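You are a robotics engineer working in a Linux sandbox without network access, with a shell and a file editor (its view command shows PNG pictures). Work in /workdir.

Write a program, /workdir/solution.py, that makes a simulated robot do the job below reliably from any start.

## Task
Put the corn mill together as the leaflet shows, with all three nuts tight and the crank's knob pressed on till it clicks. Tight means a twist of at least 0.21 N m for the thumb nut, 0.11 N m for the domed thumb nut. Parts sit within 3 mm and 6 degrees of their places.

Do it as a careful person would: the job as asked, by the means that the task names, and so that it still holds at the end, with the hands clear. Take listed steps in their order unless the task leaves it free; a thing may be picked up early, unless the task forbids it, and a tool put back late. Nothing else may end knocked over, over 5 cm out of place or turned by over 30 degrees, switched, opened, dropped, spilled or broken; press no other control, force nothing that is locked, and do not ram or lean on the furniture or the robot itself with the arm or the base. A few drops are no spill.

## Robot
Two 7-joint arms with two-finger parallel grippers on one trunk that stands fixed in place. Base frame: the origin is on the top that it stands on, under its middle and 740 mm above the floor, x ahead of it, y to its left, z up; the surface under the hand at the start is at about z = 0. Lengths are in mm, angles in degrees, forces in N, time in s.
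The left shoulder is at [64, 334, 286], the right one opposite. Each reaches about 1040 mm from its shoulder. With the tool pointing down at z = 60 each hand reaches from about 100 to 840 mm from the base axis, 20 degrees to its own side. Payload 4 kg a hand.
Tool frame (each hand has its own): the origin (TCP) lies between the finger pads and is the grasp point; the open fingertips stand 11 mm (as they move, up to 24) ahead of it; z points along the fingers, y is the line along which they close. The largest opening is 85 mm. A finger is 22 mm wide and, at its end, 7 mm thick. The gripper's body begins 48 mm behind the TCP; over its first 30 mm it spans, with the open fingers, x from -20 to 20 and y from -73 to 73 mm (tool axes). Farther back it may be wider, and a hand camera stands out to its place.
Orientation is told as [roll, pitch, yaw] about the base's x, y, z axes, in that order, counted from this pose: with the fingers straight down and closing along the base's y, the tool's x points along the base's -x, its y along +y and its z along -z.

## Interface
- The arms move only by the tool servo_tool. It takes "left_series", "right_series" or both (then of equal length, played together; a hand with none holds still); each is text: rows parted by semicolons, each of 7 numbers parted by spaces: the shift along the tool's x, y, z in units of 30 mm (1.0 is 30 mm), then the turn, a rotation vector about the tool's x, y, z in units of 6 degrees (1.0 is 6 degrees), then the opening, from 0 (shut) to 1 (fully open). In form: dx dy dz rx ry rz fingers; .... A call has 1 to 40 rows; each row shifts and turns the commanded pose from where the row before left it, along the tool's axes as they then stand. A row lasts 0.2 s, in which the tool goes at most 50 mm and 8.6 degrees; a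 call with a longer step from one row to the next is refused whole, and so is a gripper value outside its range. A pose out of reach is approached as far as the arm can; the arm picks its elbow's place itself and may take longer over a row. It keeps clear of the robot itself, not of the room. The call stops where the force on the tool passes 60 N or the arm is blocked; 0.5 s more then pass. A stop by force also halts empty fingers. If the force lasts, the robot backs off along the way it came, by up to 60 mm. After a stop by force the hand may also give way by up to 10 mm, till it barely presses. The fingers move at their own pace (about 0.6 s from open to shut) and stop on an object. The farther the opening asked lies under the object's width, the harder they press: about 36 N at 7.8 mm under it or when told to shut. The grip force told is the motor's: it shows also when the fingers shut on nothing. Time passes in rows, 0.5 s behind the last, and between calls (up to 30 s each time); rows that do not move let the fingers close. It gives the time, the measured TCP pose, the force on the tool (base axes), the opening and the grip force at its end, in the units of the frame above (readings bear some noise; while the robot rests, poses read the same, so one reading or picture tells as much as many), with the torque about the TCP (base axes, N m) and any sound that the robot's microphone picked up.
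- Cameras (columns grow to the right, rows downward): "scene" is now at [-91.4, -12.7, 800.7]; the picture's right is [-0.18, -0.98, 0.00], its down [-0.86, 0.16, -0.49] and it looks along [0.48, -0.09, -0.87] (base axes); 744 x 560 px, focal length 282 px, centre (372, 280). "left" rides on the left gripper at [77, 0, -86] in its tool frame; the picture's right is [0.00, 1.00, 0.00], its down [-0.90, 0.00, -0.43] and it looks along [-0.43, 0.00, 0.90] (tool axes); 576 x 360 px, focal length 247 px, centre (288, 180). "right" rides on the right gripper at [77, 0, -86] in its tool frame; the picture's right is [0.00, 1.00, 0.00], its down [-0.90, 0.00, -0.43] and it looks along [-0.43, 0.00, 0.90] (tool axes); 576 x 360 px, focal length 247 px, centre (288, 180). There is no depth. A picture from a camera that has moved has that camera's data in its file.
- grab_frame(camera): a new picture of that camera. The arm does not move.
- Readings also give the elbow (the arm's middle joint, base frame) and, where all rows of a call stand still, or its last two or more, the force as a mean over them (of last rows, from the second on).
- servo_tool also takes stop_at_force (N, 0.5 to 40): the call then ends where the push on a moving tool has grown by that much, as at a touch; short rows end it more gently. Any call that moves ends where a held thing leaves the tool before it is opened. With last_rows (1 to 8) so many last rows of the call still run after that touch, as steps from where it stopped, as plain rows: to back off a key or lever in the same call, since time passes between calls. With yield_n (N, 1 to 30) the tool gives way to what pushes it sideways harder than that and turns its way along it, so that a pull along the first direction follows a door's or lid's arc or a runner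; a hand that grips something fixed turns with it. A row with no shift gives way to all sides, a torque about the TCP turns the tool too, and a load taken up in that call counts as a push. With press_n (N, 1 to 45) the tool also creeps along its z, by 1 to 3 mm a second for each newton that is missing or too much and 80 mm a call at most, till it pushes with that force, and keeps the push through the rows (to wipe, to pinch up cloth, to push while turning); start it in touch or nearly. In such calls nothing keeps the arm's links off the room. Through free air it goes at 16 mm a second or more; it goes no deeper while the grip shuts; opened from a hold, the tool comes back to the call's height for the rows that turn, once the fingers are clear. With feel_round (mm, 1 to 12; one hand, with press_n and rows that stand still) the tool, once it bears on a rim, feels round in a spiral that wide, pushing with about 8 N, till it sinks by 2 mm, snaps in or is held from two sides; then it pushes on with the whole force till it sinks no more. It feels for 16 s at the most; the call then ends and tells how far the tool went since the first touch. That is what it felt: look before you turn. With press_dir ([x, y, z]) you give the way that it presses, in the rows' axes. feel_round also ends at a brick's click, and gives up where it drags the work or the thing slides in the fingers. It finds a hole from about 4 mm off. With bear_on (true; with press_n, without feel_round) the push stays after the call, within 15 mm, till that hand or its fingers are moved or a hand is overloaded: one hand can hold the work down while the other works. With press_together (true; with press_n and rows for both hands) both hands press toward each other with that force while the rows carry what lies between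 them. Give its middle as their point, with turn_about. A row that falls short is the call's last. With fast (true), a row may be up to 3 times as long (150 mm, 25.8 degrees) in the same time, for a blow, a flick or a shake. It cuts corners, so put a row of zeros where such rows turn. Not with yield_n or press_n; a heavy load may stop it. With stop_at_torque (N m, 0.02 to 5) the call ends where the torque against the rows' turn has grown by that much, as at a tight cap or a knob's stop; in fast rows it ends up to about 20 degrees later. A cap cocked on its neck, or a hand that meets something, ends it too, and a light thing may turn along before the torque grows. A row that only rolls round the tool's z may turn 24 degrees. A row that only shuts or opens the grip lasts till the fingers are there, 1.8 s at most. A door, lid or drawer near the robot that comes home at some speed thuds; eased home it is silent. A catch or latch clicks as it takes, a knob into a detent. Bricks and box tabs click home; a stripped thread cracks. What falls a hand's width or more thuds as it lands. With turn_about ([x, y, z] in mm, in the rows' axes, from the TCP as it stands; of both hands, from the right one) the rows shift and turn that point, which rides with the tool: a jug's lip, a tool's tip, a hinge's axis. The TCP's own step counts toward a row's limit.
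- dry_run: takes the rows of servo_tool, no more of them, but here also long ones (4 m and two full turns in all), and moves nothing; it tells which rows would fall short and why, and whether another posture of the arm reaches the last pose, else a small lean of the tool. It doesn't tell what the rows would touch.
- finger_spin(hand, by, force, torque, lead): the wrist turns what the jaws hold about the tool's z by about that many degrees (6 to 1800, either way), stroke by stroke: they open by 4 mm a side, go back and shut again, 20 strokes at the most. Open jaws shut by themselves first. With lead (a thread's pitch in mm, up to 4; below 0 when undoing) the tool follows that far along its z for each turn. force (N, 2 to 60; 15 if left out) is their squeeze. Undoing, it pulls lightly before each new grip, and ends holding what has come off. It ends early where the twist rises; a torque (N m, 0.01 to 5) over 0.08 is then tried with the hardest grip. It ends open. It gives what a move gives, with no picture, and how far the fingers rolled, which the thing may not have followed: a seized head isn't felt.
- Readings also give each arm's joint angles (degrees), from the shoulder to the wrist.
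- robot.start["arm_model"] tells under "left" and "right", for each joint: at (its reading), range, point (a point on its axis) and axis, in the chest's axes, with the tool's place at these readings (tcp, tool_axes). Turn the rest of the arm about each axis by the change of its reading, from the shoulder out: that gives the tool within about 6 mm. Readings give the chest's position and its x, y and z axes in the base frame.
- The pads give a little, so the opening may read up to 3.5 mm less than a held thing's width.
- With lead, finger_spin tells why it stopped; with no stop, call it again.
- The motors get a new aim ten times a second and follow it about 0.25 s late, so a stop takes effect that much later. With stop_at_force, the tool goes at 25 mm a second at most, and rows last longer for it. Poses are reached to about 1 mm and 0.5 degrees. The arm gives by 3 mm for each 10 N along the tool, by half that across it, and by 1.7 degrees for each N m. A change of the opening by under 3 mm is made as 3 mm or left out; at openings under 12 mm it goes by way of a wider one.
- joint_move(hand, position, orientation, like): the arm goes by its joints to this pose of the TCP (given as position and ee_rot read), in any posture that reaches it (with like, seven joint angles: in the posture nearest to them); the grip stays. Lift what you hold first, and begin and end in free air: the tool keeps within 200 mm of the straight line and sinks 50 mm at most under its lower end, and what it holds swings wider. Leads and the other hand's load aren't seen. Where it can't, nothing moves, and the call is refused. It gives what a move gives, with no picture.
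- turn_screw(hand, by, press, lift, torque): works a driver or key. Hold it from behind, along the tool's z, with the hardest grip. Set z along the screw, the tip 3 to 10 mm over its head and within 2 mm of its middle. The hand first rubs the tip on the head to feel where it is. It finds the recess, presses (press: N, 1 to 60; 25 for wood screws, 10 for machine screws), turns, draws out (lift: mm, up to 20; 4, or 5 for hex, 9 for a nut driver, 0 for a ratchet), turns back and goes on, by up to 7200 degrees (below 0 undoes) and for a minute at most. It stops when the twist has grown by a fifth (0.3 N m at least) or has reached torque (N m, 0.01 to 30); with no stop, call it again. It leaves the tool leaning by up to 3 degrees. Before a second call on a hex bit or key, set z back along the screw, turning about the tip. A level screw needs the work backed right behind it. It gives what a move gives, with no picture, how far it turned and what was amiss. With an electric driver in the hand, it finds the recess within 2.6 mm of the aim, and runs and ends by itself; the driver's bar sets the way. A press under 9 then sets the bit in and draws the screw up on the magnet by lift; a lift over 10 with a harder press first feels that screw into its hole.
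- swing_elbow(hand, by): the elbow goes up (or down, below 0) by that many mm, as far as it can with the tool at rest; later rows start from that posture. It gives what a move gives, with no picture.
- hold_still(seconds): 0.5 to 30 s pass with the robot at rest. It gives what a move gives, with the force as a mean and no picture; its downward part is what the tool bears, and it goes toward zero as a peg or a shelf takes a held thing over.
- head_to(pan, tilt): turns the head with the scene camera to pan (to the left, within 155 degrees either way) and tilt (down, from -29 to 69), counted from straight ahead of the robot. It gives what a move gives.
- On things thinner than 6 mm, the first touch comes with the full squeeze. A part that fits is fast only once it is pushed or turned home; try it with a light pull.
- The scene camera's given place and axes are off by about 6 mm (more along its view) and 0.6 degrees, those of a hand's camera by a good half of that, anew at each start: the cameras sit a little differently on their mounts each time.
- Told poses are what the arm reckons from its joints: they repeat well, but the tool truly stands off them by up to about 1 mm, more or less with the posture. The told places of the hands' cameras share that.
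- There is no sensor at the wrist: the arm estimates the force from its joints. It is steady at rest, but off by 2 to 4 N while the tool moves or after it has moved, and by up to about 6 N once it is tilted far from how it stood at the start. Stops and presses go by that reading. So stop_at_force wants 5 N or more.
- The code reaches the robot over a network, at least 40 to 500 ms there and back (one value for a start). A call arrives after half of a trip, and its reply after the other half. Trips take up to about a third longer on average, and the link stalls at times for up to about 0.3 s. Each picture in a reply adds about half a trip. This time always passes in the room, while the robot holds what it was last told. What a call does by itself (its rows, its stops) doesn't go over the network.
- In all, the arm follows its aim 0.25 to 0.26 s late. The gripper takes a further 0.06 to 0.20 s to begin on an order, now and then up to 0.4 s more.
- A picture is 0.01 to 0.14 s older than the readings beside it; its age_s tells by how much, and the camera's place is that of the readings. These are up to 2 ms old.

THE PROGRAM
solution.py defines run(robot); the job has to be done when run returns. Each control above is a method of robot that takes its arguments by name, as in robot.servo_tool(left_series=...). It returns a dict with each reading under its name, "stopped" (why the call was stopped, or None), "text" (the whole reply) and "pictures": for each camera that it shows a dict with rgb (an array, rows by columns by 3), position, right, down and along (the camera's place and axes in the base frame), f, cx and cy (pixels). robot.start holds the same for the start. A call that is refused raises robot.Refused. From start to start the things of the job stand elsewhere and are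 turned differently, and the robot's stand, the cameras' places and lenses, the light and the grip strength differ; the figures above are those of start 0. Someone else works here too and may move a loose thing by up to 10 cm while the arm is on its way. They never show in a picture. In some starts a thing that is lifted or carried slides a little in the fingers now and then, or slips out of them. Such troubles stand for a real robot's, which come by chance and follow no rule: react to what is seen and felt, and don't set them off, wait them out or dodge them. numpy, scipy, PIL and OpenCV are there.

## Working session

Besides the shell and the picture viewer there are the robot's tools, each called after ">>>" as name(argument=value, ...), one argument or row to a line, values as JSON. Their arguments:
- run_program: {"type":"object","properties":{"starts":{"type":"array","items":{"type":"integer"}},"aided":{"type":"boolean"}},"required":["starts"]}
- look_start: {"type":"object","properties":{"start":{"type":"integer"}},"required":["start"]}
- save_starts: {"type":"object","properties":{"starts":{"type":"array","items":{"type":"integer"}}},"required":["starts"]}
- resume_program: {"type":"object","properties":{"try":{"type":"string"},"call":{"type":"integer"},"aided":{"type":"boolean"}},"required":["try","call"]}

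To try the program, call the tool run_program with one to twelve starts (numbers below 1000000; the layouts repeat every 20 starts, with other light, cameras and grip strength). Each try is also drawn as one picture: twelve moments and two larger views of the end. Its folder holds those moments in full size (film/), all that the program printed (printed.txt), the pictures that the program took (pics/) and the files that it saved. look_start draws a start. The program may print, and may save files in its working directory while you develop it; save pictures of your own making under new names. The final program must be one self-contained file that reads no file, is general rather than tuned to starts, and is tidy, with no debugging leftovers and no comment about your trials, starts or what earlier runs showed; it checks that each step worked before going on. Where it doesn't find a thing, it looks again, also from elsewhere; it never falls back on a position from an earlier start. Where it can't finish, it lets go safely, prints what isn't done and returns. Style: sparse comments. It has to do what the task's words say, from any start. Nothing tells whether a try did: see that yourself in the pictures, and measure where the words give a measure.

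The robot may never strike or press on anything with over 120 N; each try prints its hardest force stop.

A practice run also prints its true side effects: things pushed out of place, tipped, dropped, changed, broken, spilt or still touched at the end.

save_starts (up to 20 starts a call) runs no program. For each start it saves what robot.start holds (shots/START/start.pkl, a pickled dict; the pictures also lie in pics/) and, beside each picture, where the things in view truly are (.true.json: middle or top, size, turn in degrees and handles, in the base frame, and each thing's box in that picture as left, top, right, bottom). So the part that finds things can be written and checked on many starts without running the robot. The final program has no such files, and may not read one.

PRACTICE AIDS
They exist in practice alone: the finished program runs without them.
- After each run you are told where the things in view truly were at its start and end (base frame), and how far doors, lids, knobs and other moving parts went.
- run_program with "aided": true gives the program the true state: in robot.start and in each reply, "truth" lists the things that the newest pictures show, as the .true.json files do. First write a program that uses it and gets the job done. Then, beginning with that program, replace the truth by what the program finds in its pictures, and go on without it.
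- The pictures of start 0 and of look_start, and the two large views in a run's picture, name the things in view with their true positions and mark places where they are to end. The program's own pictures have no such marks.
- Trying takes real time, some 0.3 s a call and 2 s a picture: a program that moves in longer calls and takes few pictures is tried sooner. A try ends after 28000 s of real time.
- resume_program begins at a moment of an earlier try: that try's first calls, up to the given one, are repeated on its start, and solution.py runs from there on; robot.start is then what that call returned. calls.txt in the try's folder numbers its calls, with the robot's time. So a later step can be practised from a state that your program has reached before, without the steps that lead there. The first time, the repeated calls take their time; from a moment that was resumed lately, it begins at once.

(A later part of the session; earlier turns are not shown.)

```bash
cd /workdir; cat src/l_steps.py; cat dev/harness.py dev/run_dev.py dev/build.py dev/dry.py dev/logs.py
```

```text
# ---------------------------------------------------------------- the job

class Step:
    """A part, its seat on the case, and how far above the seat its way in begins. Nuts have a thread and a torque."""

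    def __init__(self, model, x, y, z, entry, pitch=None, torque=None):
        self.model, self.seat, self.entry, self.pitch, self.torque = model, shift(x, y, z), entry, pitch, torque


STEPS = (Step(DRAWER, 0, -21.3, 12, 20), Step(RING_BURR, 0, 0, 74, 8), Step(SPINDLE, 0, 0, 61, 21),
         Step(CONE_BURR, 0, 0, 84, 130), Step(HOPPER, 0, 0, 93, 120),
         Step(SLEEVE, POST_X, 0, 74, 103), Step(SLEEVE, -POST_X, 0, 74, 103),
         Step(BRIDGE, 0, 0, 150, 63), Step(BUSH, 0, 0, 150, 63),
         Step(THUMB_NUT, POST_X, 0, 162, 15, 1.25, 0.32), Step(THUMB_NUT, -POST_X, 0, 162, 15, 1.25, 0.32),
         Step(SETTING_RING, 0, 0, 174, 39), Step(CRANK, 0, 0, 190, 23),
         Step(DOMED_NUT, 0, 0, 203, 10, 1.0, 0.18), Step(KNOB, PIN_X, 0, 201, 21))
TURNS = 6  # from where a nut takes hold to its seat
LOOSE_SAG, TIGHT_SAG = 7.0, 2.5  # of the crank, before and after its nut is on
ON_PIN = shift(PIN_X, 0, 11)


class Job(Hands):
    def part_for(self, step):
        """The part that is on its seat already, else the one in a hand, else a loose one."""
        parts = [thing for thing in self.room.things if thing.model is step.model]
        seated = [thing for thing in parts if thing.root is self.case]
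        here = [thing for thing in seated if step.model in (DRAWER, KNOB)
                or np.linalg.norm((thing.T - self.case.T @ step.seat)[:2, 3]) < 30]
        free = sorted((thing for thing in parts if thing not in seated), key=lambda thing: thing.base not in self.arms)
        if self.case.lost or not here + free:
            raise Trouble(f'the {(CASE if self.case.lost else step.model).name} is not to be found')
        return (here + free)[0]

    def fetch(self, thing, seat, entry, arms=None, choice=None):
        """Gives the arm that then holds the thing."""
        arms, choice = arms or self.arms, choice or GRIPS[thing.model]
        if thing.base in self.arms and (thing.base not in arms or thing.base.grip not in choice):
            self.put_back(thing.base)
        if thing.base not in self.arms:
            goal = self.case.T @ seat
            self.take(thing, self.prepare(thing, goal, self.head_room(goal, entry), arms, choice))
        return thing.base

    def put_on(self, step, thing, seat=None):
        seat = step.seat if seat is None else seat
        if thing.base is not self.case:
            arm = self.fetch(thing, seat, step.entry)
            self.insert(arm, self.case, seat, step.entry)
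            self.let_go(arm, self.case, seat, max(step.entry + 30, 80))

    def slide_in(self, step, drawer):
        if drawer.base is not self.case:
            if drawer.base is None:
                self.clear_lane(drawer)
            self.feed(drawer, step)
        self.push_home(drawer, step.seat)

    def clear_lane(self, drawer):
        for _ in range(6):
            others = [thing for thing in self.room.loose if thing is not drawer
                      and LANE.distance(apply(inverse(self.case.T), thing.hull)).min() < 3]
            if not others:
                return
            if not any(self.set_aside(thing) for thing in others):
                break
        raise NoPlan('the way of the drawer cannot be cleared')

    def feed(self, drawer, step):
        """Slides the drawer in as far as the fingers allow."""
        out = shift(0, -114, 2.5) @ step.seat
        arm = self.fetch(drawer, out, step.entry)
        arm.go(self.line_up(arm, self.case, out, step.entry), step=4, stop_at_force=10)
        tool = self.aim(arm, self.case, out)
        across, inward = self.case.T[:3, 0], self.case.T[:3, 1]
        for side, up in (0, 0), (0, 1.5), (0, -2), (1.5, 0), (-1.5, 0):
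            mouth = shift(*side * across + up * Z) @ tool
            arm.go(mouth)
            if not arm.line(shift(*inward * 22) @ mouth, step=2.5, stop_at_force=6):
                break
        else:
            arm.line(tool)
            raise Trouble('the drawer does not enter')
        arm.line(shift(*inward * 84) @ raised(tool, -1), step=4, stop_at_force=8)
        left = (inverse(self.case.T @ step.seat) @ drawer.T)[1, 3]
        if left < -45:
            arm.line(tool, step=10)
            raise Trouble('the drawer jams')
        self.let_go(arm, self.case, shift(y=left) @ step.seat, 80)

    def drawer_gap(self, drawer, seat, view):
        """How far the drawer stands out."""
        self.scout.confirm(self.case, view)
        gap, score = fit_along(drawer, view, self.room.things, lambda y: shift(y=-y) @ seat, np.arange(-1, 60, 1.5))
        note('drawer', gap, score)
        return gap

    def push_home(self, drawer, seat):
        """Pushes the drawer by its knob, with the fingers shut."""
        pushes = [Grip((0, -76 - 8, 23), 0, bite(8, tilt), yaw, tilt).T for yaw in (90, -90) for tilt in (0, 15, -15)]
        cost, arm, push = min(((sum(strain(arm, self.case.T @ T @ push, 90, hand_spheres(0), [drawer]) for T in (drawer.own, seat))
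                                + 10 * abs(push[1, 2]), arm, push) for arm in self.arms for push in pushes), key=first)
        if cost == np.inf:
            raise NoPlan('the drawer is out of reach')
        arm.travel(raised(drawer.T @ push, 90), [drawer.T @ push])
        arm.fingers(60)
        gap = self.drawer_gap(drawer, seat, self.room.look(arm))
        start, inward = drawer.T @ push, self.case.T[:3, 1]
        arm.fingers(0)
        arm.go(raised(start, 90), raised(start, 30), step=20)
        arm.go(start, step=4, stop_at_force=10)
        arm.line(shift(*inward * max(gap - 2, 0)) @ start, step=4, stop_at_force=12)
        arm.line(shift(*inward * (gap + 13)) @ start, step=1.5, stop_at_force=5)
        note('pushed', arm.reply['stopped'], (arm.T - start)[:3, 3] @ inward - gap, arm.force)
        arm.go(shift(*inward * -10) @ arm.aim, step=5)
        arm.go(raised(arm.aim, 90), step=25)
        arm.fingers(60)
        if self.drawer_gap(drawer, seat, self.room.look(arm)) > 2:
            raise Trouble('the drawer is not home')
        drawer.own = seat

    def hang_crank(self, step, crank):
        """The crank goes on as in the leaflet, unless no hand could then hold it for its nut."""
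        costs = {0: 0, 180: 25, 90: 50, 270: 50}
        yaw = min(costs, key=lambda yaw: costs[yaw] + plan_fork(self.arms, crank, self.case.T @ hanging(yaw, 0)).cost)
        note('crank yaw', yaw)
        self.put_on(step, crank, hanging(yaw, 0))
        crank.own = hanging(heading(crank.own[:, 0]), LOOSE_SAG)

    def screw_on(self, step, nut, arms=None, prepare=lambda: None):
        arms, thread = arms or self.arms, TURNS * step.pitch
        if nut.base is self.case:
            prepare()
            plan = plan_from_above(nut, arms)
            self.reach_for(nut, plan)
            arm = plan.arm
        else:
            start = raised(step.seat, thread)
            arm = self.fetch(nut, start, step.entry - thread, arms, upright_grips(nut.model))
            prepare()
            self.insert(arm, self.case, start, step.entry - thread)
            arm.load, nut.base, nut.own = None, self.case, start
        self.tighten(arm, nut, step)
        arm.fingers(arm.grip.wide)
        high = self.feel_top(arm, nut)
        arm.go(raised(arm.aim, 60), step=15)
        if abs(high) > 3:
            nut.own = raised(step.seat, max(high, 0))
            raise Trouble(f'the {nut.name} is {high:.0f} mm off its seat')

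    def tighten(self, arm, nut, step):
        """Spins the nut down, setting the fingers on it anew after each spell."""
        left = (nut.own - step.seat)[2, 3]
        end = np.r_[arm.T[:2, 3], (step.seat @ arm.grip.T)[2, 3]]
        for _ in range(7):
            reply = arm.call('finger_spin', hand=arm.name, by=1800, lead=step.pitch, torque=step.torque)
            arm.aim, arm.opening = arm.T, arm.gap / FULL_GAP
            left = max(left - reply['fingers rolled'] / 360 * step.pitch, 0)
            nut.own = raised(step.seat, left)
            note('spin', left, arm.T[:3, 3] - end, arm.gap, arm.force, arm.torque)
            if 10 < arm.gap < arm.grip.width:
                nut.ride_on(None)
                nut.lost = True
                raise Trouble(f'the {nut.name} has come off')
            if 'torque asked for' in (reply['stopped'] or ''):
                nut.own = step.seat
                return
            arm.fingers(arm.grip.width + 9)
            arm.go(tool_pose(end + left * Z, heading(-arm.T[:, 0])), step=2)
        raise Trouble(f'the {nut.name} does not get tight')

    def lock_crank(self, step, nut):
        """Screws on the domed nut. One hand forks the crank's end, or the spindle would turn along."""
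        crank = self.room.the(CRANK)
        self.scout.spot_crank()
        yaw = heading(crank.own[:, 0])
        fork = plan_fork(self.arms, crank, self.case.T @ hanging(yaw, 0))
        if fork.arm is None:
            raise NoPlan('no hand can hold the crank')
        note('fork', fork.arm.name, fork.cost, fork.grip.tilt)
        self.screw_on(step, nut, [fork.arm.twin], lambda: self.hold_crank(fork, hanging(yaw, 0) @ fork.hold))
        fork.arm.fingers(38)
        crank.own = hanging(yaw - 2, TIGHT_SAG)  # the nut has taken it along through the fork's play
        self.withdraw()

    def hold_crank(self, fork, hold):
        arm = fork.arm
        arm.travel(raised(self.case.T @ hold, 60), [self.case.T @ hold])
        arm.fingers(40)
        arm.go(self.case.T @ hold, step=4, stop_at_force=10)
        arm.fingers(0)
        note('forked', arm.gap)
        if not 12 < arm.gap < 32:
            raise Trouble('the fingers missed the crank')
        arm.fingers(25)
        arm.busy = True

    def press_on(self, step, knob):
        crank = self.room.the(CRANK)
        if knob.base is not crank:
            self.scout.spot_crank()
            seat = shift(*apply(crank.own @ ON_PIN, Z * step.entry) - Z * step.entry)
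            arm = self.fetch(knob, seat, step.entry, choice=upright_grips(KNOB))
            self.find_pin(arm, self.line_up(arm, self.case, seat, step.entry), step.entry)
            crank.own = hanging(heading((inverse(self.case.T) @ knob.T)[:, 3]), TIGHT_SAG)
            self.let_go(arm, crank, ON_PIN, 60)
        plan = plan_from_above(knob, self.arms)
        arm = plan.arm
        arm.travel(raised(knob.T @ plan.hold, 60))
        if self.feel_top(arm, knob) < -10:
            knob.ride_on(None)
            knob.lost = True
            raise Trouble('the knob is not on its pin')
        for push in range(10, 45, 6):  # the pin leans outward under the push
            arm.press(push, [shift(*crank.T[:2, 0] * min(k / 5, 1)) @ arm.aim for k in range(1, 10)])
            note('press knob', push, (arm.T - knob.T)[:3, 3], arm.force)
            if 'snap' in self.room.sounds or 'click' in self.room.sounds:
                arm.go(raised(arm.aim, 60), step=6)
                return
        raise Trouble('the knob does not click')

    def find_pin(self, arm, tool, entry):
        """Lowers the knob onto its pin. It hops about to find it, as the crank would swing away from a rub."""
        self.room.sounds = ''
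        for spot in np.vstack([[0, 0], circle(2.2, 0, 2.3)[:, :2], circle(4.2, 0, 2.6)[:, :2]]):
            there = shift(*spot) @ tool
            arm.go(raised(arm.aim, (tool - arm.aim)[2, 3] + entry + 4), raised(there, entry + 4), step=5)
            stopped = arm.line(raised(there, -9), step=2, stop_at_force=6)
            if stopped and (arm.T - tool)[2, 3] > 11:
                arm.press(6, [arm.aim] * 4)
            note('pin', spot, stopped, (arm.T - there)[:3, 3], arm.force)
            if not stopped:
                break
            if (arm.T - tool)[2, 3] < 11:
                return
        raise Trouble('the knob does not find its pin')

    def do(self, step):
        """Does one step, with more tries if it goes wrong."""
        actions = {DRAWER: self.slide_in, THUMB_NUT: self.screw_on, CRANK: self.hang_crank, DOMED_NUT: self.lock_crank,
                   KNOB: self.press_on}
        self.weigh(None)
        for attempt in range(8):
            try:
                if attempt:
                    self.withdraw()
                self.scout.catch_up([CASE, step.model] + [HOLDER] * (step.model is SPINDLE))
                for arm in self.arms:
                    if arm.load and (arm.load.model is not step.model or attempt % 2 == 0):
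                        self.put_back(arm)
                actions.get(step.model, self.put_on)(step, self.part_for(step))
                return True
            except Trouble as trouble:
                print(f'{step.model.name}: {trouble}')
                note('TROUBLE', str(trouble))
                self.weigh(trouble)
        return False

    def weigh(self, trouble):
        """Holds the trouble against the pose last made for; where no pose is left, all get a new chance."""
        if trouble is None or isinstance(trouble, NoPlan):
            for arm in self.arms:
                arm.setbacks = []
        elif self.room.errand:
            arm, T = self.room.errand
            arm.setbacks += [T] * (4 if isinstance(trouble, NoWay) else 1)
        self.room.errand = None

    def leave(self):
        """Puts down what is held and draws the arms in."""
        for _ in range(3 if self.scout.surveyed else 0):
            with contextlib.suppress(Trouble):
                self.withdraw()
                for arm in self.arms:
                    if arm.load:
                        self.put_back(arm)
                for arm in self.arms:
                    arm.park()
                return


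def run(robot):
    job, steps = Job(robot), list(STEPS)
    try:
        while steps and job.do(steps[0]):
            del steps[0]
    finally:
        job.leave()
        print(f'Not fitted: {", ".join(step.model.name for step in steps)}.' if steps else 'The mill is put together.')

import pickle, base64, traceback, time, io
np.set_printoptions(precision=2, suppress=True, linewidth=170)
LOG, JOB = [], []
NOTES = open('notes.txt', 'w') if __name__ != '__main__' else None
def note(*a):
    print('[%d %.0fs]' % (len(LOG) + BASE, next((e['reply']['time'] for e in LOG[::-1] if 'time' in e['reply']), 0)), *[round(float(x), 2) if isinstance(x, (float, np.floating)) else x[:70] if isinstance(x, str) and x.startswith('stopped') else x for x in a], file=NOTES, flush=True)
def pack(r):
    return dict(r, pictures={k: dict(p, rgb=cv2.imencode('.png', p['rgb'])[1]) for k, p in (r.get('pictures') or {}).items()})
class Tap:
    def __init__(self, robot, start):
        self._r, self.start, self.Refused = robot, start, robot.Refused
    def __getattr__(self, name):
        def f(**k):
            t0, st = time.time(), JOB and state_of(JOB[0], -1)
            try: r = getattr(self._r, name)(**k)
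            except self.Refused as e:
                note('REFUSED', name, str(e)[:300], {a: np.round(b) for a, b in k.items() if a in ('position', 'like')}, JOB and [a.q.round() for a in JOB[0].arms]); REFUSED.append(len(LOG)); raise
            LOG.append(dict(tool=name, args=k, reply=pack(r), state=st, wall=(t0, time.time())))
            if SINK: pickle.dump(LOG[-1], SINK); SINK.flush(); LOG[-1] = dict(reply={k: r[k] for k in ('time', 'truth') if k in r})
            extra = [l for l in r.get('text', '').split('\n') if not l.startswith(('time', 'left_', 'right_', 'chest', 'head', 'left j', 'right j')) and 'by as much as was asked' not in l]
            if extra and name != 'grab_frame': note('   >>', name, ' | '.join(extra)[:500])
            return r
        return f
REFUSED, SINK = [], open('calls.pkl', 'wb') if __name__ != '__main__' else None
def state_of(job, step):
    th = job.room.inventory
    def base(t): return None if t.base is None else th.index(t.base) if t.base in th else t.base.name
    def grip(a): return next(((m.name, G.index(a.grip)) for m, G in GRIPS.items() if a.grip in G), None)
    return dict(step=step, call=len(LOG) + BASE, table=job.room.table, floor=job.room.floor, things=[(t.name, t.own, base(t), t.lost) for t in th],
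                arms=[(a.camera, a.aim, a.opening, grip(a), a.busy) for a in job.arms])
def restore(job, st, now):
    room = job.room
    models = {m.name: m for m in globals().values() if isinstance(m, Model)}
    room.table, room.floor = st['table'], st.get('floor', 100.)
    if room.table is not None:
        cells = apply(room.table, list(itertools.product(range(-385, 386, 22), range(-583, 584, 22), [10])))
        job.scout.cells = cells[room.fixed_distance(cells) > 10]
    room.inventory = [Thing(models[n], T, None, bool(lost and lost[0])) for n, T, b, *lost in st['things']]
    for t, (n, T, b, *_) in zip(room.inventory, st['things']):
        if b is not None: t.base = room.inventory[b] if isinstance(b, int) else job.arms[b == 'right']
        if t.model is CASE: job.case = t
    for a, (c, aim, o, *more) in zip(job.arms, st['arms']):
        if 'left_position' in now: a.read(now)
        a.camera, a.aim, a.opening = c, aim, o
        a.load = next((t for t in room.inventory if t.base is a), None)
        if more: a.grip, a.busy = more[0] and GRIPS[models[more[0][0]]][more[0][1]], more[1]

def run(robot):
    first_ = STATE['start'] if STATE else robot.start
    tap, states = Tap(robot, first_), []
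    def save(): pickle.dump(dict(start=first_, now=robot.start, states=states, state=STATE), open('log.pkl', 'wb'))
    try:
        job = Job(tap); JOB.append(job)
        if STATE: restore(job, STATE, robot.start); job.scout.surveyed = True
        for i, step in enumerate(STEPS):
            if (STATE['step'] if STATE else 0) <= i and i in LAST:
                job.arms[0].call('hold_still', seconds=0.5)
                states.append(state_of(job, i)); note('=== step', i); save()
                if not job.do(step): print('FAILED', i); note('FAILED', i); break
        job.arms[0].call('hold_still', seconds=0.5)
        states.append(state_of(job, max(LAST) + 1)); note('=== end')
        job.leave(); job.room.look(); print('end')
    except Exception:
        note(traceback.format_exc()[-1500:]); print(traceback.format_exc()[-150:])
    finally:
        save()
"""build.py runner last [run step]"""
import sys,glob,pickle,base64,zlib,numpy as np
s=''.join(open(f).read() for f in sorted(glob.glob('/workdir/src/*.py')))+open('/workdir/dev/harness.py').read()
s+='LAST = %s\n'%sys.argv[2]
if len(sys.argv)>3:
    d=pickle.load(open(f'/workdir/runs/{sys.argv[3]}/log.pkl','rb'))
    st=dict([x for x in d['states'] if x['step']==int(sys.argv[4])][-1]); st['start']={k:v for k,v in d['start'].items() if k not in('truth','text')}
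    st['start']['pictures']={k:dict(p,rgb=p['rgb'] if k=='scene' else p['rgb']*0) for k,p in st['start']['pictures'].items()}
    s+='import zlib\nSTATE = pickle.loads(zlib.decompress(base64.b64decode(%r)))\nBASE = STATE["call"]\n'%base64.b64encode(zlib.compress(pickle.dumps(st)))
    print('resume at call',st['call'],glob.glob(f'/workdir/runs/{sys.argv[3]}*'))
else: s+='STATE, BASE = None, 0\n'
s+=open(f'/workdir/dev/run_{sys.argv[1]}.py').read()
open('/workdir/solution.py','w').write(s); compile(s,'s','exec')
"""Runs the whole job on a kinematic stand-in with perfect vision: python dev/dry.py layouts..."""
exec(open('/workdir/dev/fake.py').read())
import traceback
LAY=pickle.load(open('/workdir/dev/layouts.pkl','rb'))
OUT=[]
def note(*a):
    if a[0] in('set aside','TROUBLE','fork','crank yaw'): OUT.append('<%s>'%' '.join(str(np.round(x,1)) if not isinstance(x,str) else x for x in a))
    if a[0]=='reach for': OUT.append('%s:%s%d/%d'%(a[1][:5],a[2][0],a[3],a[4]))
def fit_in_hand(load,view): return .7
def fit_along(thing,view,others,place,values):
    if thing.model is DRAWER:
        thing.n=getattr(thing,'n',0)+1
        v=0 if thing.n%2==0 else -(thing.own[1,3]+21.3)
    else: v=0
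    thing.own=place(v); return v,.7
Scout.confirm=lambda *a,**k:None
Scout.glance=lambda *a,**k:None
Room.look=lambda *a,**k:None
Scout.spot_crank_=Scout.spot_crank
def spot(self):
    case=self.room.the(CASE); seen=[]; Room.look=lambda *a:seen.append(1) or 1
    self.look_closely(apply(case.T, circle(PIN_X, 200, 30)[:, :3]), 240, 0, 180, 15); Room.look=lambda *a,**k:None
    if not seen: OUT.append('<NO VIEW>')
Scout.spot_crank=spot
class Dry(Sim):
    calls=0; travel=0; width=0
    def joint_move(self,hand,position,orientation,like):
        self.calls+=1; self.travel+=np.abs(np.array(like)-self.now[hand+'_joint angles']).max(); return Sim.joint_move(self,hand,position,orientation,like)
    def servo_tool(self,**k):
        if 'press_n' in k: return dict(self.reply(),heard='snap')
        r=Sim.servo_tool(self,**k)
        for n in('left','right'):
            if self.now[n+'_joint angles'] is None: raise RuntimeError('out of reach')
            if self.now[n+'_finger_gap']==0: self.now[n+'_finger_gap']=self.width.get(n,0)
        return self.reply()
    spins=0
    def finger_spin(self,**k):
        self.spins+=1; self.now[k['hand']+'_finger_gap']=38
        return dict(self.reply(),**{'fingers rolled':1080},stopped=None if self.spins%2 else 'torque asked for')
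def make(s):
    sim=Dry(s); sim.width={}; job=Job(sim); room=job.room
    room.table=find_table(View(sim.start['pictures']['scene'])); room.floor=100.
    cells=apply(room.table,list(itertools.product(range(-385,386,22),range(-583,584,22),[10]))); job.scout.cells=cells[room.fixed_distance(cells)>10]
    for t in LAY[s]:
        m=globals()[NAMES[t['name']]]; T=true_pose(t)
        if m is SPINDLE: m,T=HOLDER,raised(T,-8)
        th=next(x for x in room.inventory if x.model is m and x.lost); th.own,th.lost=T,False
    lf=room.the(LEAFLET); lf.own=find_leaflet(View(sim.start['pictures']['scene']),room); lf.lost=False
    reach=job.reach_for
    def reach_for(thing,plan): sim.width[plan.arm.name]=plan.grip.width; reach(thing,plan)
    job.reach_for=reach_for
    hold,feel,pin=job.hold_crank,job.feel_top,job.find_pin
    def hold_crank(fork,h): sim.width[fork.arm.name]=22; hold(fork,h)
    def find_pin(*a):
        with contextlib.suppress(Trouble): pin(*a)
    job.hold_crank,job.feel_top,job.find_pin,job.scout.surveyed=hold_crank,lambda *a:feel(*a)*0,find_pin,True
    return sim,job
if __name__=='__main__':
  for s in map(int,sys.argv[1:]):
    sim,job=make(s); OUT.clear(); t0=time.time()
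    miss=[t.name for t in job.room.inventory if t.lost]
    job.scout.catch_up=lambda n:None
    try:
        for a in job.arms: a.park()
        for step in STEPS:
            if step.model.name in miss: continue
            if not job.do(step): OUT.append('FAILED'); break
        job.leave()
    except Exception: OUT.append(traceback.format_exc()[-900:])
    print(s,miss,'%.0fs'%(time.time()-t0),sim.calls,int(sim.travel),' '.join(OUT),flush=True)
exec(open('/workdir/dev/data.py').read())
exec(open('/workdir/dev/harness.py').read()); BASE=0
import os
def load_calls(dir,d):
    if 'log' in d: return d['log']
    log=[]
    with open(dir+'/calls.pkl','rb') as f:
        while True:
            try: log.append(pickle.load(f))
            except (EOFError,pickle.UnpicklingError): return log
class Run:
    def __init__(self,name):
        self.dir=sorted(glob.glob(f'/workdir/runs/{name}*'))[0]
        self.d=pickle.load(open(self.dir+'/log.pkl','rb')); self.log=load_calls(self.dir,self.d)
        self.base=self.d['state']['call'] if self.d.get('state') else 0
        r=Fake(); r.start=self.d['start']; self.job=Job(r); self.room=self.job.room
    def looks(self): return [i+1+self.base for i,e in enumerate(self.log) if e['tool']=='grab_frame']
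    def state(self,call,after=False):
        i=call-1-self.base; e=self.log[i]
        now=next((x['reply'] for x in self.log[i::-1] if 'left_position' in x['reply']),self.d['now'])
        st=(self.log[min(i+1,len(self.log)-1)] if after else e).get('state') or [s for s in self.d['states'] if s['call']<=call or s is self.d['states'][0]][-1]
        restore(self.job,st,now); self.truth=e['reply'].get('truth') or []
        return e
    def at(self,call,after=False):
        """restores the state before the given grab_frame call (or after its fits); gives its view"""
        e=self.state(call,after)
        name=e['args']['camera']; arm={a.name:a for a in self.job.arms}.get(name)
        p=e['reply']['pictures'][name]
        if p['rgb'].ndim<3: p=dict(p,rgb=cv2.imdecode(p['rgb'],1))
        return self.room.view(p,arm)
    def thing(self,name,k=0): return [t for t in self.room.inventory if t.name==name][k]
```

```bash
cd /workdir; cat dev/drops.py dev/slides.py dev/data.py dev/tl.py dev/inhand2.py dev/t_rest.py dev/fake.py; ls runs | tr '\n' ' '; df -h /workdir | tail -1; free -g
```

```text
exec(open('/workdir/dev/slides.py').read().split("if __name__")[0])
for name in sys.argv[1:]:
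    R=Run(name)
    for i,e in enumerate(R.log):
        r=e['reply']; 
        if 'left the tool' in (r.get('stopped') or '') or 'thud' in str(r.get('heard','')):
            R.state(i+1); arm=next((a for a in R.job.arms if a.load),None)
            if not arm: print(name,i+1,'no load',r.get('heard')); continue
            th=arm.load; g=max(j for j in range(i) if R.log[j]['state'] and not any(b==arm.name for _,_,b,_ in R.log[j]['state']['things']))
            t0=R.log[g]['reply'].get('time')
            after=None
            for j in range(i,min(i+25,len(R.log))):
                c=[t for t in R.log[j]['reply'].get('truth') or [] if t['name']==tname(th.model)]
                if c and j>i+2: after=c; break
            print(name,i+1,th.name,'tilt',arm.grip and arm.grip.tilt,e['tool'],'%.1fs after grip'%(r['time']-t0),'from',R.log[i-1]['reply'].get(arm.name+'_position'),'to',r[arm.name+'_position'],r.get('heard'),[(t['centre'],t['tilt']) for t in after or []])
"""True pose of held things in the tool frame, call by call; prints changes."""
exec(open('/workdir/dev/logs.py').read())
INV={v:k for k,v in NAMES.items()}
def tname(m): return next((k for k,v in NAMES.items() if globals()[v] is m),None)
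def true_of(R,th):
    c=[t for t in R.truth if t['name']==tname(th.model)]
    return min(c,key=lambda t:np.linalg.norm(np.array(t['centre'])-th.centre),default=None)
def box_centre(th): return apply(th.T,(th.model.hull.min(0)+th.model.hull.max(0))/2)
if __name__=='__main__':
  for name in sys.argv[1:]:
    R=Run(name); last={}
    for c in range(R.base+1,R.base+len(R.log)):
        e=R.state(c,True)
        for a in R.job.arms:
            if not a.load: last.pop(a.name,None); continue
            t=true_of(R,a.load)
            if t is None: continue
            p=apply(inverse(a.T),t['centre']); err=p-apply(inverse(a.T),box_centre(a.load)); dt=t['tilt']-min(angle_between(a.load.T[:3,2],Z),angle_between(a.load.T[:3,2],-Z))
            l=last.get(a.name)
            if l is not None and l[0] is a.load.model and (np.linalg.norm(p-l[1])>2.2 or np.linalg.norm(err-l[2])>2.2 or abs(dt-l[3])>4) and np.linalg.norm(a.force)<5:
                print(name,c,e['tool'][:6],a.load.name,'grip',a.grip.tilt,'moved',(p-l[1]).round(1),'err',err.round(1),'tilt err %.0f'%dt)
            last[a.name]=(a.load.model,p,err,dt)
exec(open('/workdir/dev/lib.py').read())
NAMES={'corn mill case':'CASE','meal drawer':'DRAWER','ring burr':'RING_BURR','spindle':'SPINDLE','cone burr':'CONE_BURR','hopper':'HOPPER','sleeve':'SLEEVE','bridge':'BRIDGE','brass bush':'BUSH','thumb nut':'THUMB_NUT','setting ring':'SETTING_RING','crank':'CRANK','domed thumb nut':'DOMED_NUT','crank knob':'KNOB','leaflet':'LEAFLET'}
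def true_pose(t):
    n=t['name']; c=np.array(t['centre'],float)
    T=shift(c[0],c[1],0)@turn(Z,t['yaw'])
    if n=='spindle': T=raised(T,8)
    if n=='crank': T=T@shift(-40)
    if n=='crank knob': T=shift(*c)@turn(Z,t['yaw'])@turn(Y,-t['tilt'])@shift(z=-22.5)
    return T
class Fake: pass
NOM=shift(77,0,-86)@turn(Y,-25.5)@turn(Z,90)
def load_run(name):
    d=pickle.load(open(f'/workdir/runs/{name}/log.pkl','rb'))
    r=Fake(); r.start=d['start']; room=Room(d['table']); arms=[Arm(r,n,room) for n in ('left','right')]
    views=[]; truth={}
    for e in [dict(truth=d['start'].get('truth'))]+d['log']:
        for t in e['truth'] or []:
            if t['name'] in NAMES: truth.setdefault((t['name'],round(t['centre'][0]),round(t['centre'][1])),t)
    for e in d['log']:
        for i,a in enumerate(arms):
            a.q=e['q'][i]; a.gap=e['gap'][i] if isinstance(e.get('gap'),list) else 85.3
        arm={'left':arms[0],'right':arms[1]}.get(e['hand'])
        if arm: arm.T=e['T']; arm.camera=NOM
        v=room.view(e['pic'],arm); v.told=v.T; v.tag=e.get('tag',''); v.tool=e['T']; v.hand=e['hand']; views.append(v)
    things=[]
    for t in truth.values():
        if any(o.t['name']==t['name'] and np.linalg.norm(np.array(o.t['centre'])-t['centre'])<10 for o in things): continue
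        th=Thing(globals()[NAMES[t['name']]],true_pose(t)); th.t=t; things.append(th)
        if t['name']=='spindle':
            h=Thing(HOLDER,raised(th.T,-8)); h.t=dict(t,name='holder'); things.append(h)
    return room,views,things
def overlay(view,outlines,box=None,size=480,gamma=.75):
    px=np.vstack([o.pixels() for o in outlines]) if outlines else np.array([[0,0],view.size])
    lo,hi=(px.min(0)-8,px.max(0)+8) if box is None else map(np.array,box)
    c=(lo+hi)/2; k=size/(hi-lo).max(); sg=-1 if view.T[2,1]>0 else 1
    M=np.array([[sg*k,0,size/2-sg*k*c[0]],[0,sg*k,size/2-sg*k*c[1]]])
    im=cv2.warpAffine((255*(view.rgb/255)**gamma).astype('u1'),M,(size,size),flags=cv2.INTER_CUBIC)
    for o in outlines:
        for p in o.pixels()@M[:,:2].T+M[:,2]: cv2.circle(im,tuple(np.rint(p*16).astype(int)),16,(0,255,255),-1,cv2.LINE_AA,4)
    return im
def label(im,t): cv2.putText(im,t,(3,14),0,.45,(255,255,0)); return im
sys.path.insert(0,'/workdir/dev'); from grid import tile
def seek_o(o,R=8,step=1.):
    g=np.array([(x,y,0) for x in np.arange(-R,R+.1,step) for y in np.arange(-R,R+.1,step)])
    s=o.rough_scores(o.thing.T,g); o.thing.T=shift(*g[s.argmax()])@o.thing.T
def load_cal(run):
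    room,views,things=load_run(run)
    for a in room.arms:
        vs=[v for v in views if v.arm is a]
        if vs: calibrate(a,vs[:2])
        for v in vs: v.T=v.tool@a.camera
    return room,views,things
exec(open('/workdir/dev/logs.py').read())
R=Run(sys.argv[1]); a,b=int(sys.argv[2]),int(sys.argv[3]); names=sys.argv[4:]; last=None
for i,e in enumerate(R.log):
    if a<=i+1+R.base<=b:
        s=' '.join('%s%s y%d t%d %s'%(t['name'][:9],[int(x) for x in t['centre']],t['yaw'],t['tilt'],[int(x) for x in t['foot_top_z']]) for t in e['reply'].get('truth') or [] if any(t['name']==n.replace('_',' ') for n in names))
        if s!=last and s: print(i+1+R.base,e['tool'][:6],s)
        last=s or last
"""Error of the believed in-hand pose after the lift: (along the tool's level x, along y, up), and the tilt."""
exec(open('/workdir/dev/slides.py').read().split("if __name__")[0])
import collections
tab=collections.defaultdict(list)
for name in sys.argv[1:]:
    R=Run(name); n={}
    for c in range(R.base+1,R.base+len(R.log)):
        e=R.state(c,True)
        for a in R.job.arms:
            if not a.load: n.pop(a.name,None); continue
            n[a.name]=n.get(a.name,0)+1
            t=true_of(R,a.load)
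            if t is None or n[a.name]!=3: continue
            y=a.T[:3,1]; x=np.cross(y,Z); x=x*np.sign(x@a.T[:3,2]+1e-3*(x@-a.T[:3,0])); err=np.array(t['centre'])-box_centre(a.load)
            dt=t['tilt']-angle_between(a.load.T[:3,2],Z)
            tab[a.load.name,abs(a.grip.tilt)].append('(%.0f %.0f %.0f|%.0f)'%(err@x,err@y,err[2],dt))
for k in sorted(tab): print(k,' '.join(tab[k]).replace('-0 ','0 ').replace('-0|','0|').replace('-0)','0)'))
exec(open('/workdir/dev/slides.py').read().split("if __name__")[0])
ims=[]
for name,model,calls in (('015_start0',THUMB_NUT,(278,290,293,295)),('015_start5',BUSH,(234,247,251,253,264,266)),('014_start7',SETTING_RING,())):
    R=Run(name)
    if not calls: calls=[c for c in R.looks() if 383<c<410]
    for c in calls:
        v=R.at(c,True); cands=[t for t in R.truth if t['name']==tname(model)]
        if not cands: continue
        t=max(cands,key=lambda t:t['tilt']) if c!=278 else cands[0]
        if not v.shows(np.array([t['centre']]))[0]: continue
        res=[]
        for tilt in (0,180):
            th=Thing(model,resting(model,t['centre'],0,tilt)); s=refit(th,v,[]); res.append((s[0],th))
        th=res[t['tilt']>90][1]; o=Outline(v,th); px=v.project(th.hull)
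        box=(px.min(0)-6,px.max(0)+6)
        ims.append(label(overlay(v,[],box,size=300),'%s %d t%d sl%.0f d%.0f'%(name[4:],c,t['tilt'],angle_between(v.eye-th.centre,Z),np.linalg.norm(v.eye-th.centre))))
        ims.append(label(overlay(v,[o],box,size=300),'up %.2f down %.2f'%(res[0][0],res[1][0])))
tile(ims,6)
"""A kinematic stand-in for the robot, to catch plain errors before a real try."""
exec(open('/workdir/dev/data.py').read())
class Sim:
    class Refused(Exception): pass
    def __init__(self,s):
        self.start,self.truth=shot(s); self.now={k:v for k,v in self.start.items() if k!='pictures'}; self.t=0
        self.chain={n:Chain(self.start['arm_model'][n],np.array(self.start['chest position'])) for n in('left','right')}
    def T(self,n): return pose(Rotation.from_euler('xyz',self.now[n+'_ee_rot'],degrees=True).as_matrix()@FINGERS_DOWN,self.now[n+'_position'])
    def set(self,n,T,q):
        self.now[n+'_position']=T[:3,3]; self.now[n+'_ee_rot']=Rotation.from_matrix(T[:3,:3]@FINGERS_DOWN).as_euler('xyz',degrees=True); self.now[n+'_joint angles']=q
    def reply(self): return dict(self.now,stopped=None,text='')
    def joint_move(self,hand,position,orientation,like):
        self.set(hand,pose(Rotation.from_euler('xyz',orientation,degrees=True).as_matrix()@FINGERS_DOWN,position),like); return self.reply()
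    def hold_still(self,seconds): return self.reply()
    def servo_tool(self,**k):
        for n in('left','right'):
            for row in k.get(n+'_series','').split(';'):
                if row:
                    v=np.array(row.split(),float); T=self.T(n)@shift(*v[:3]*30)@turn(v[3:6],6)
                    self.set(n,T,self.chain[n].refine(T,self.now[n+'_joint angles'])); self.now[n+'_finger_gap']=v[6]*FULL_GAP
        return self.reply()
    def grab_frame(self,camera): return dict(pictures=self.start['pictures'])
002_start10 003_start0 004_start3 005_start0 006_start15 006_start2 006_start7 006_start9 007_start10 007_start6 008_start15 008_start2 008_start7 008_start9 009_start13 010_start10 010_start13 010_start17 010_start2 010_start5 010_start9 011_start10 011_start13 011_start2 011_start9 012_start0 012_start1 012_start11 012_start12 012_start3 012_start4 012_start5 012_start6 012_start7 012_start8 013_start0 013_start1 013_start10 013_start11 013_start12 013_start2 013_start4 013_start9 014_start0 014_start1 014_start2 014_start3 014_start6 014_start7 015_start0 015_start13 015_start14 015_start15 015_start18 015_start2 015_start5 015_start7 015_start8 015_start9 /dev/vda        252G  3.7G   78G   5% /
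               total        used        free      shared  buff/cache   available
Mem:               3           0           3           0           0           3
Swap:              0           0           0
```

```bash
cd /workdir; export OMP_NUM_THREADS=1 OPENBLAS_NUM_THREADS=1; timeout 500 python dev/drops.py $(ls runs | grep -E '^01[2345]_') 2>&1 | tail -50
```

```text
Traceback (most recent call last):
  File "/workdir/dev/drops.py", line 3, in <module>
    R=Run(name)
  File "<string>", line 14, in __init__
FileNotFoundError: [Errno 2] No such file or directory: '/workdir/runs/012_start0/log.pkl'
```

```bash
cd /workdir; export OMP_NUM_THREADS=1 OPENBLAS_NUM_THREADS=1; timeout 550 python dev/drops.py $(ls runs/01[345]*/log.pkl | cut -d/ -f2) 2>&1 | cut -c1-260 | tail -40; python - <<'E'
import json,glob
f=sorted(glob.glob('/workdir/shots/0/pics/*.true.json'))[0]
print(str(json.load(open(f)))[:900])
E
```

```text
014_start0 476 domed nut tilt 0 servo_tool 3.9s after grip from [211.0, -592.8, 57.4] to [211.0, -592.4, 122.1] None [([167.0, -513.0, 10.0], 0)]
014_start6 414 domed nut tilt 0 joint_move 23.2s after grip from [209.6, 329.2, 432.0] to [360.0, 221.7, 369.3] thud [([405.0, 286.0, 10.0], 0)]
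014_start7 392 setting ring tilt 0 joint_move 7.4s after grip from [394.5, -506.4, 120.9] to [409.8, -157.1, 229.7] thud [([388.0, -215.0, 8.0], 180)]
015_start0 286 thumb nut tilt 45 joint_move 5.4s after grip from [168.7, -337.8, 122.3] to [203.0, -344.8, 138.4] thud [([160.0, -368.0, 8.0], 180), ([258.0, -463.0, 8.0], 0)]
015_start18 341 thumb nut tilt 0 servo_tool 1.3s after grip from [460.3, -383.3, 26.5] to [460.1, -382.9, 56.8] None [([396.0, -137.0, 170.0], 0), ([460.0, -386.0, 8.0], 0)]
015_start2 68 drawer tilt 20 servo_tool 12.7s after grip from None to [211.7, 131.8, 110.6] None [([255.0, 107.0, 25.0], 4)]
015_start2 166 cone burr tilt 30 servo_tool 3.0s after grip from [578.2, 456.7, 75.7] to [579.1, 456.8, 140.3] None [([581.0, 458.0, 16.0], 0)]
015_start2 455 no load None
015_start2 471 no load None
015_start5 243 bush tilt 15 joint_move 11.1s after grip from [410.2, -341.8, 396.3] to [415.0, -221.1, 351.5] thud [([480.0, -245.0, 12.0], 180)]
015_start5 256 no load None
015_start7 148 spindle tilt 0 servo_tool 3.1s after grip from [7.3, 159.4, 156.2] to [7.4, 160.2, 221.6] None [([8.0, 159.0, 84.0], 0)]
015_start9 90 ring burr tilt 30 servo_tool 3.5s after grip from [682.2, 339.9, 63.6] to [682.4, 340.2, 127.9] None [([693.0, 317.0, 13.0], 0)]
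015_start9 222 sleeve tilt 0 joint_move 92.2s after grip from [404.3, -15.8, 309.5] to [321.4, -158.1, 221.9] thud [([458.0, 362.0, 38.0], 0), ([226.0, -120.0, 10.0], 90)]
015_start9 278 sleeve tilt 0 joint_move 6.0s after grip from [458.6, 362.4, 167.6] to [468.9, 266.1, 227.8] thud [([471.0, 278.0, 38.0], 0), ([398.0, -12.0, 112.0], 0)]
{'time_s': 0.0, 'things': [{'name': 'corn mill case', 'centre': [357.0, -110.0, 88.0], 'size': [216.0, 136.0, 176.0], 'yaw': 163.0, 'tilt': 0, 'foot_top_z': [0.0, 176.0], 'box': [183, 0, 300, 127]}, {'name': 'meal drawer', 'centre': [201.0, 141.0, 22.0], 'size': [92.0, 131.0, 44.0], 'yaw': 153.0, 'tilt': 0, 'foot_top_z': [0.0, 44.0]}, {'name': 'ring burr', 'centre': [569.0, 269.0, 13.0], 'size': [56.0, 56.0, 26.0], 'yaw': -39.0, 'tilt': 0, 'foot_top_z': [0.0, 26.0], 'box': [426, 154, 462, 185]}, {'name': 'spindle', 'centre': [287.0, 338.0, 84.0], 'size': [18.0, 18.0, 152.0], 'yaw': -64.0, 'tilt': 0, 'foot_top_z': [8.0, 160.0]}, {'name': 'cone burr', 'centre': [351.0, 259.0, 16.0], 'size': [38.0, 38.0, 32.0], 'yaw': -48.0, 'tilt': 0, 'foot_top_z': [0.0, 32.0], 'box': [457, 30, 490, 57]}, {'name': 'hopper', 'centre': [422.0, 103.0, 29.0], 'size': [106.0, 106.0, 57.0], 'yaw': -154.0, 'tilt'
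```

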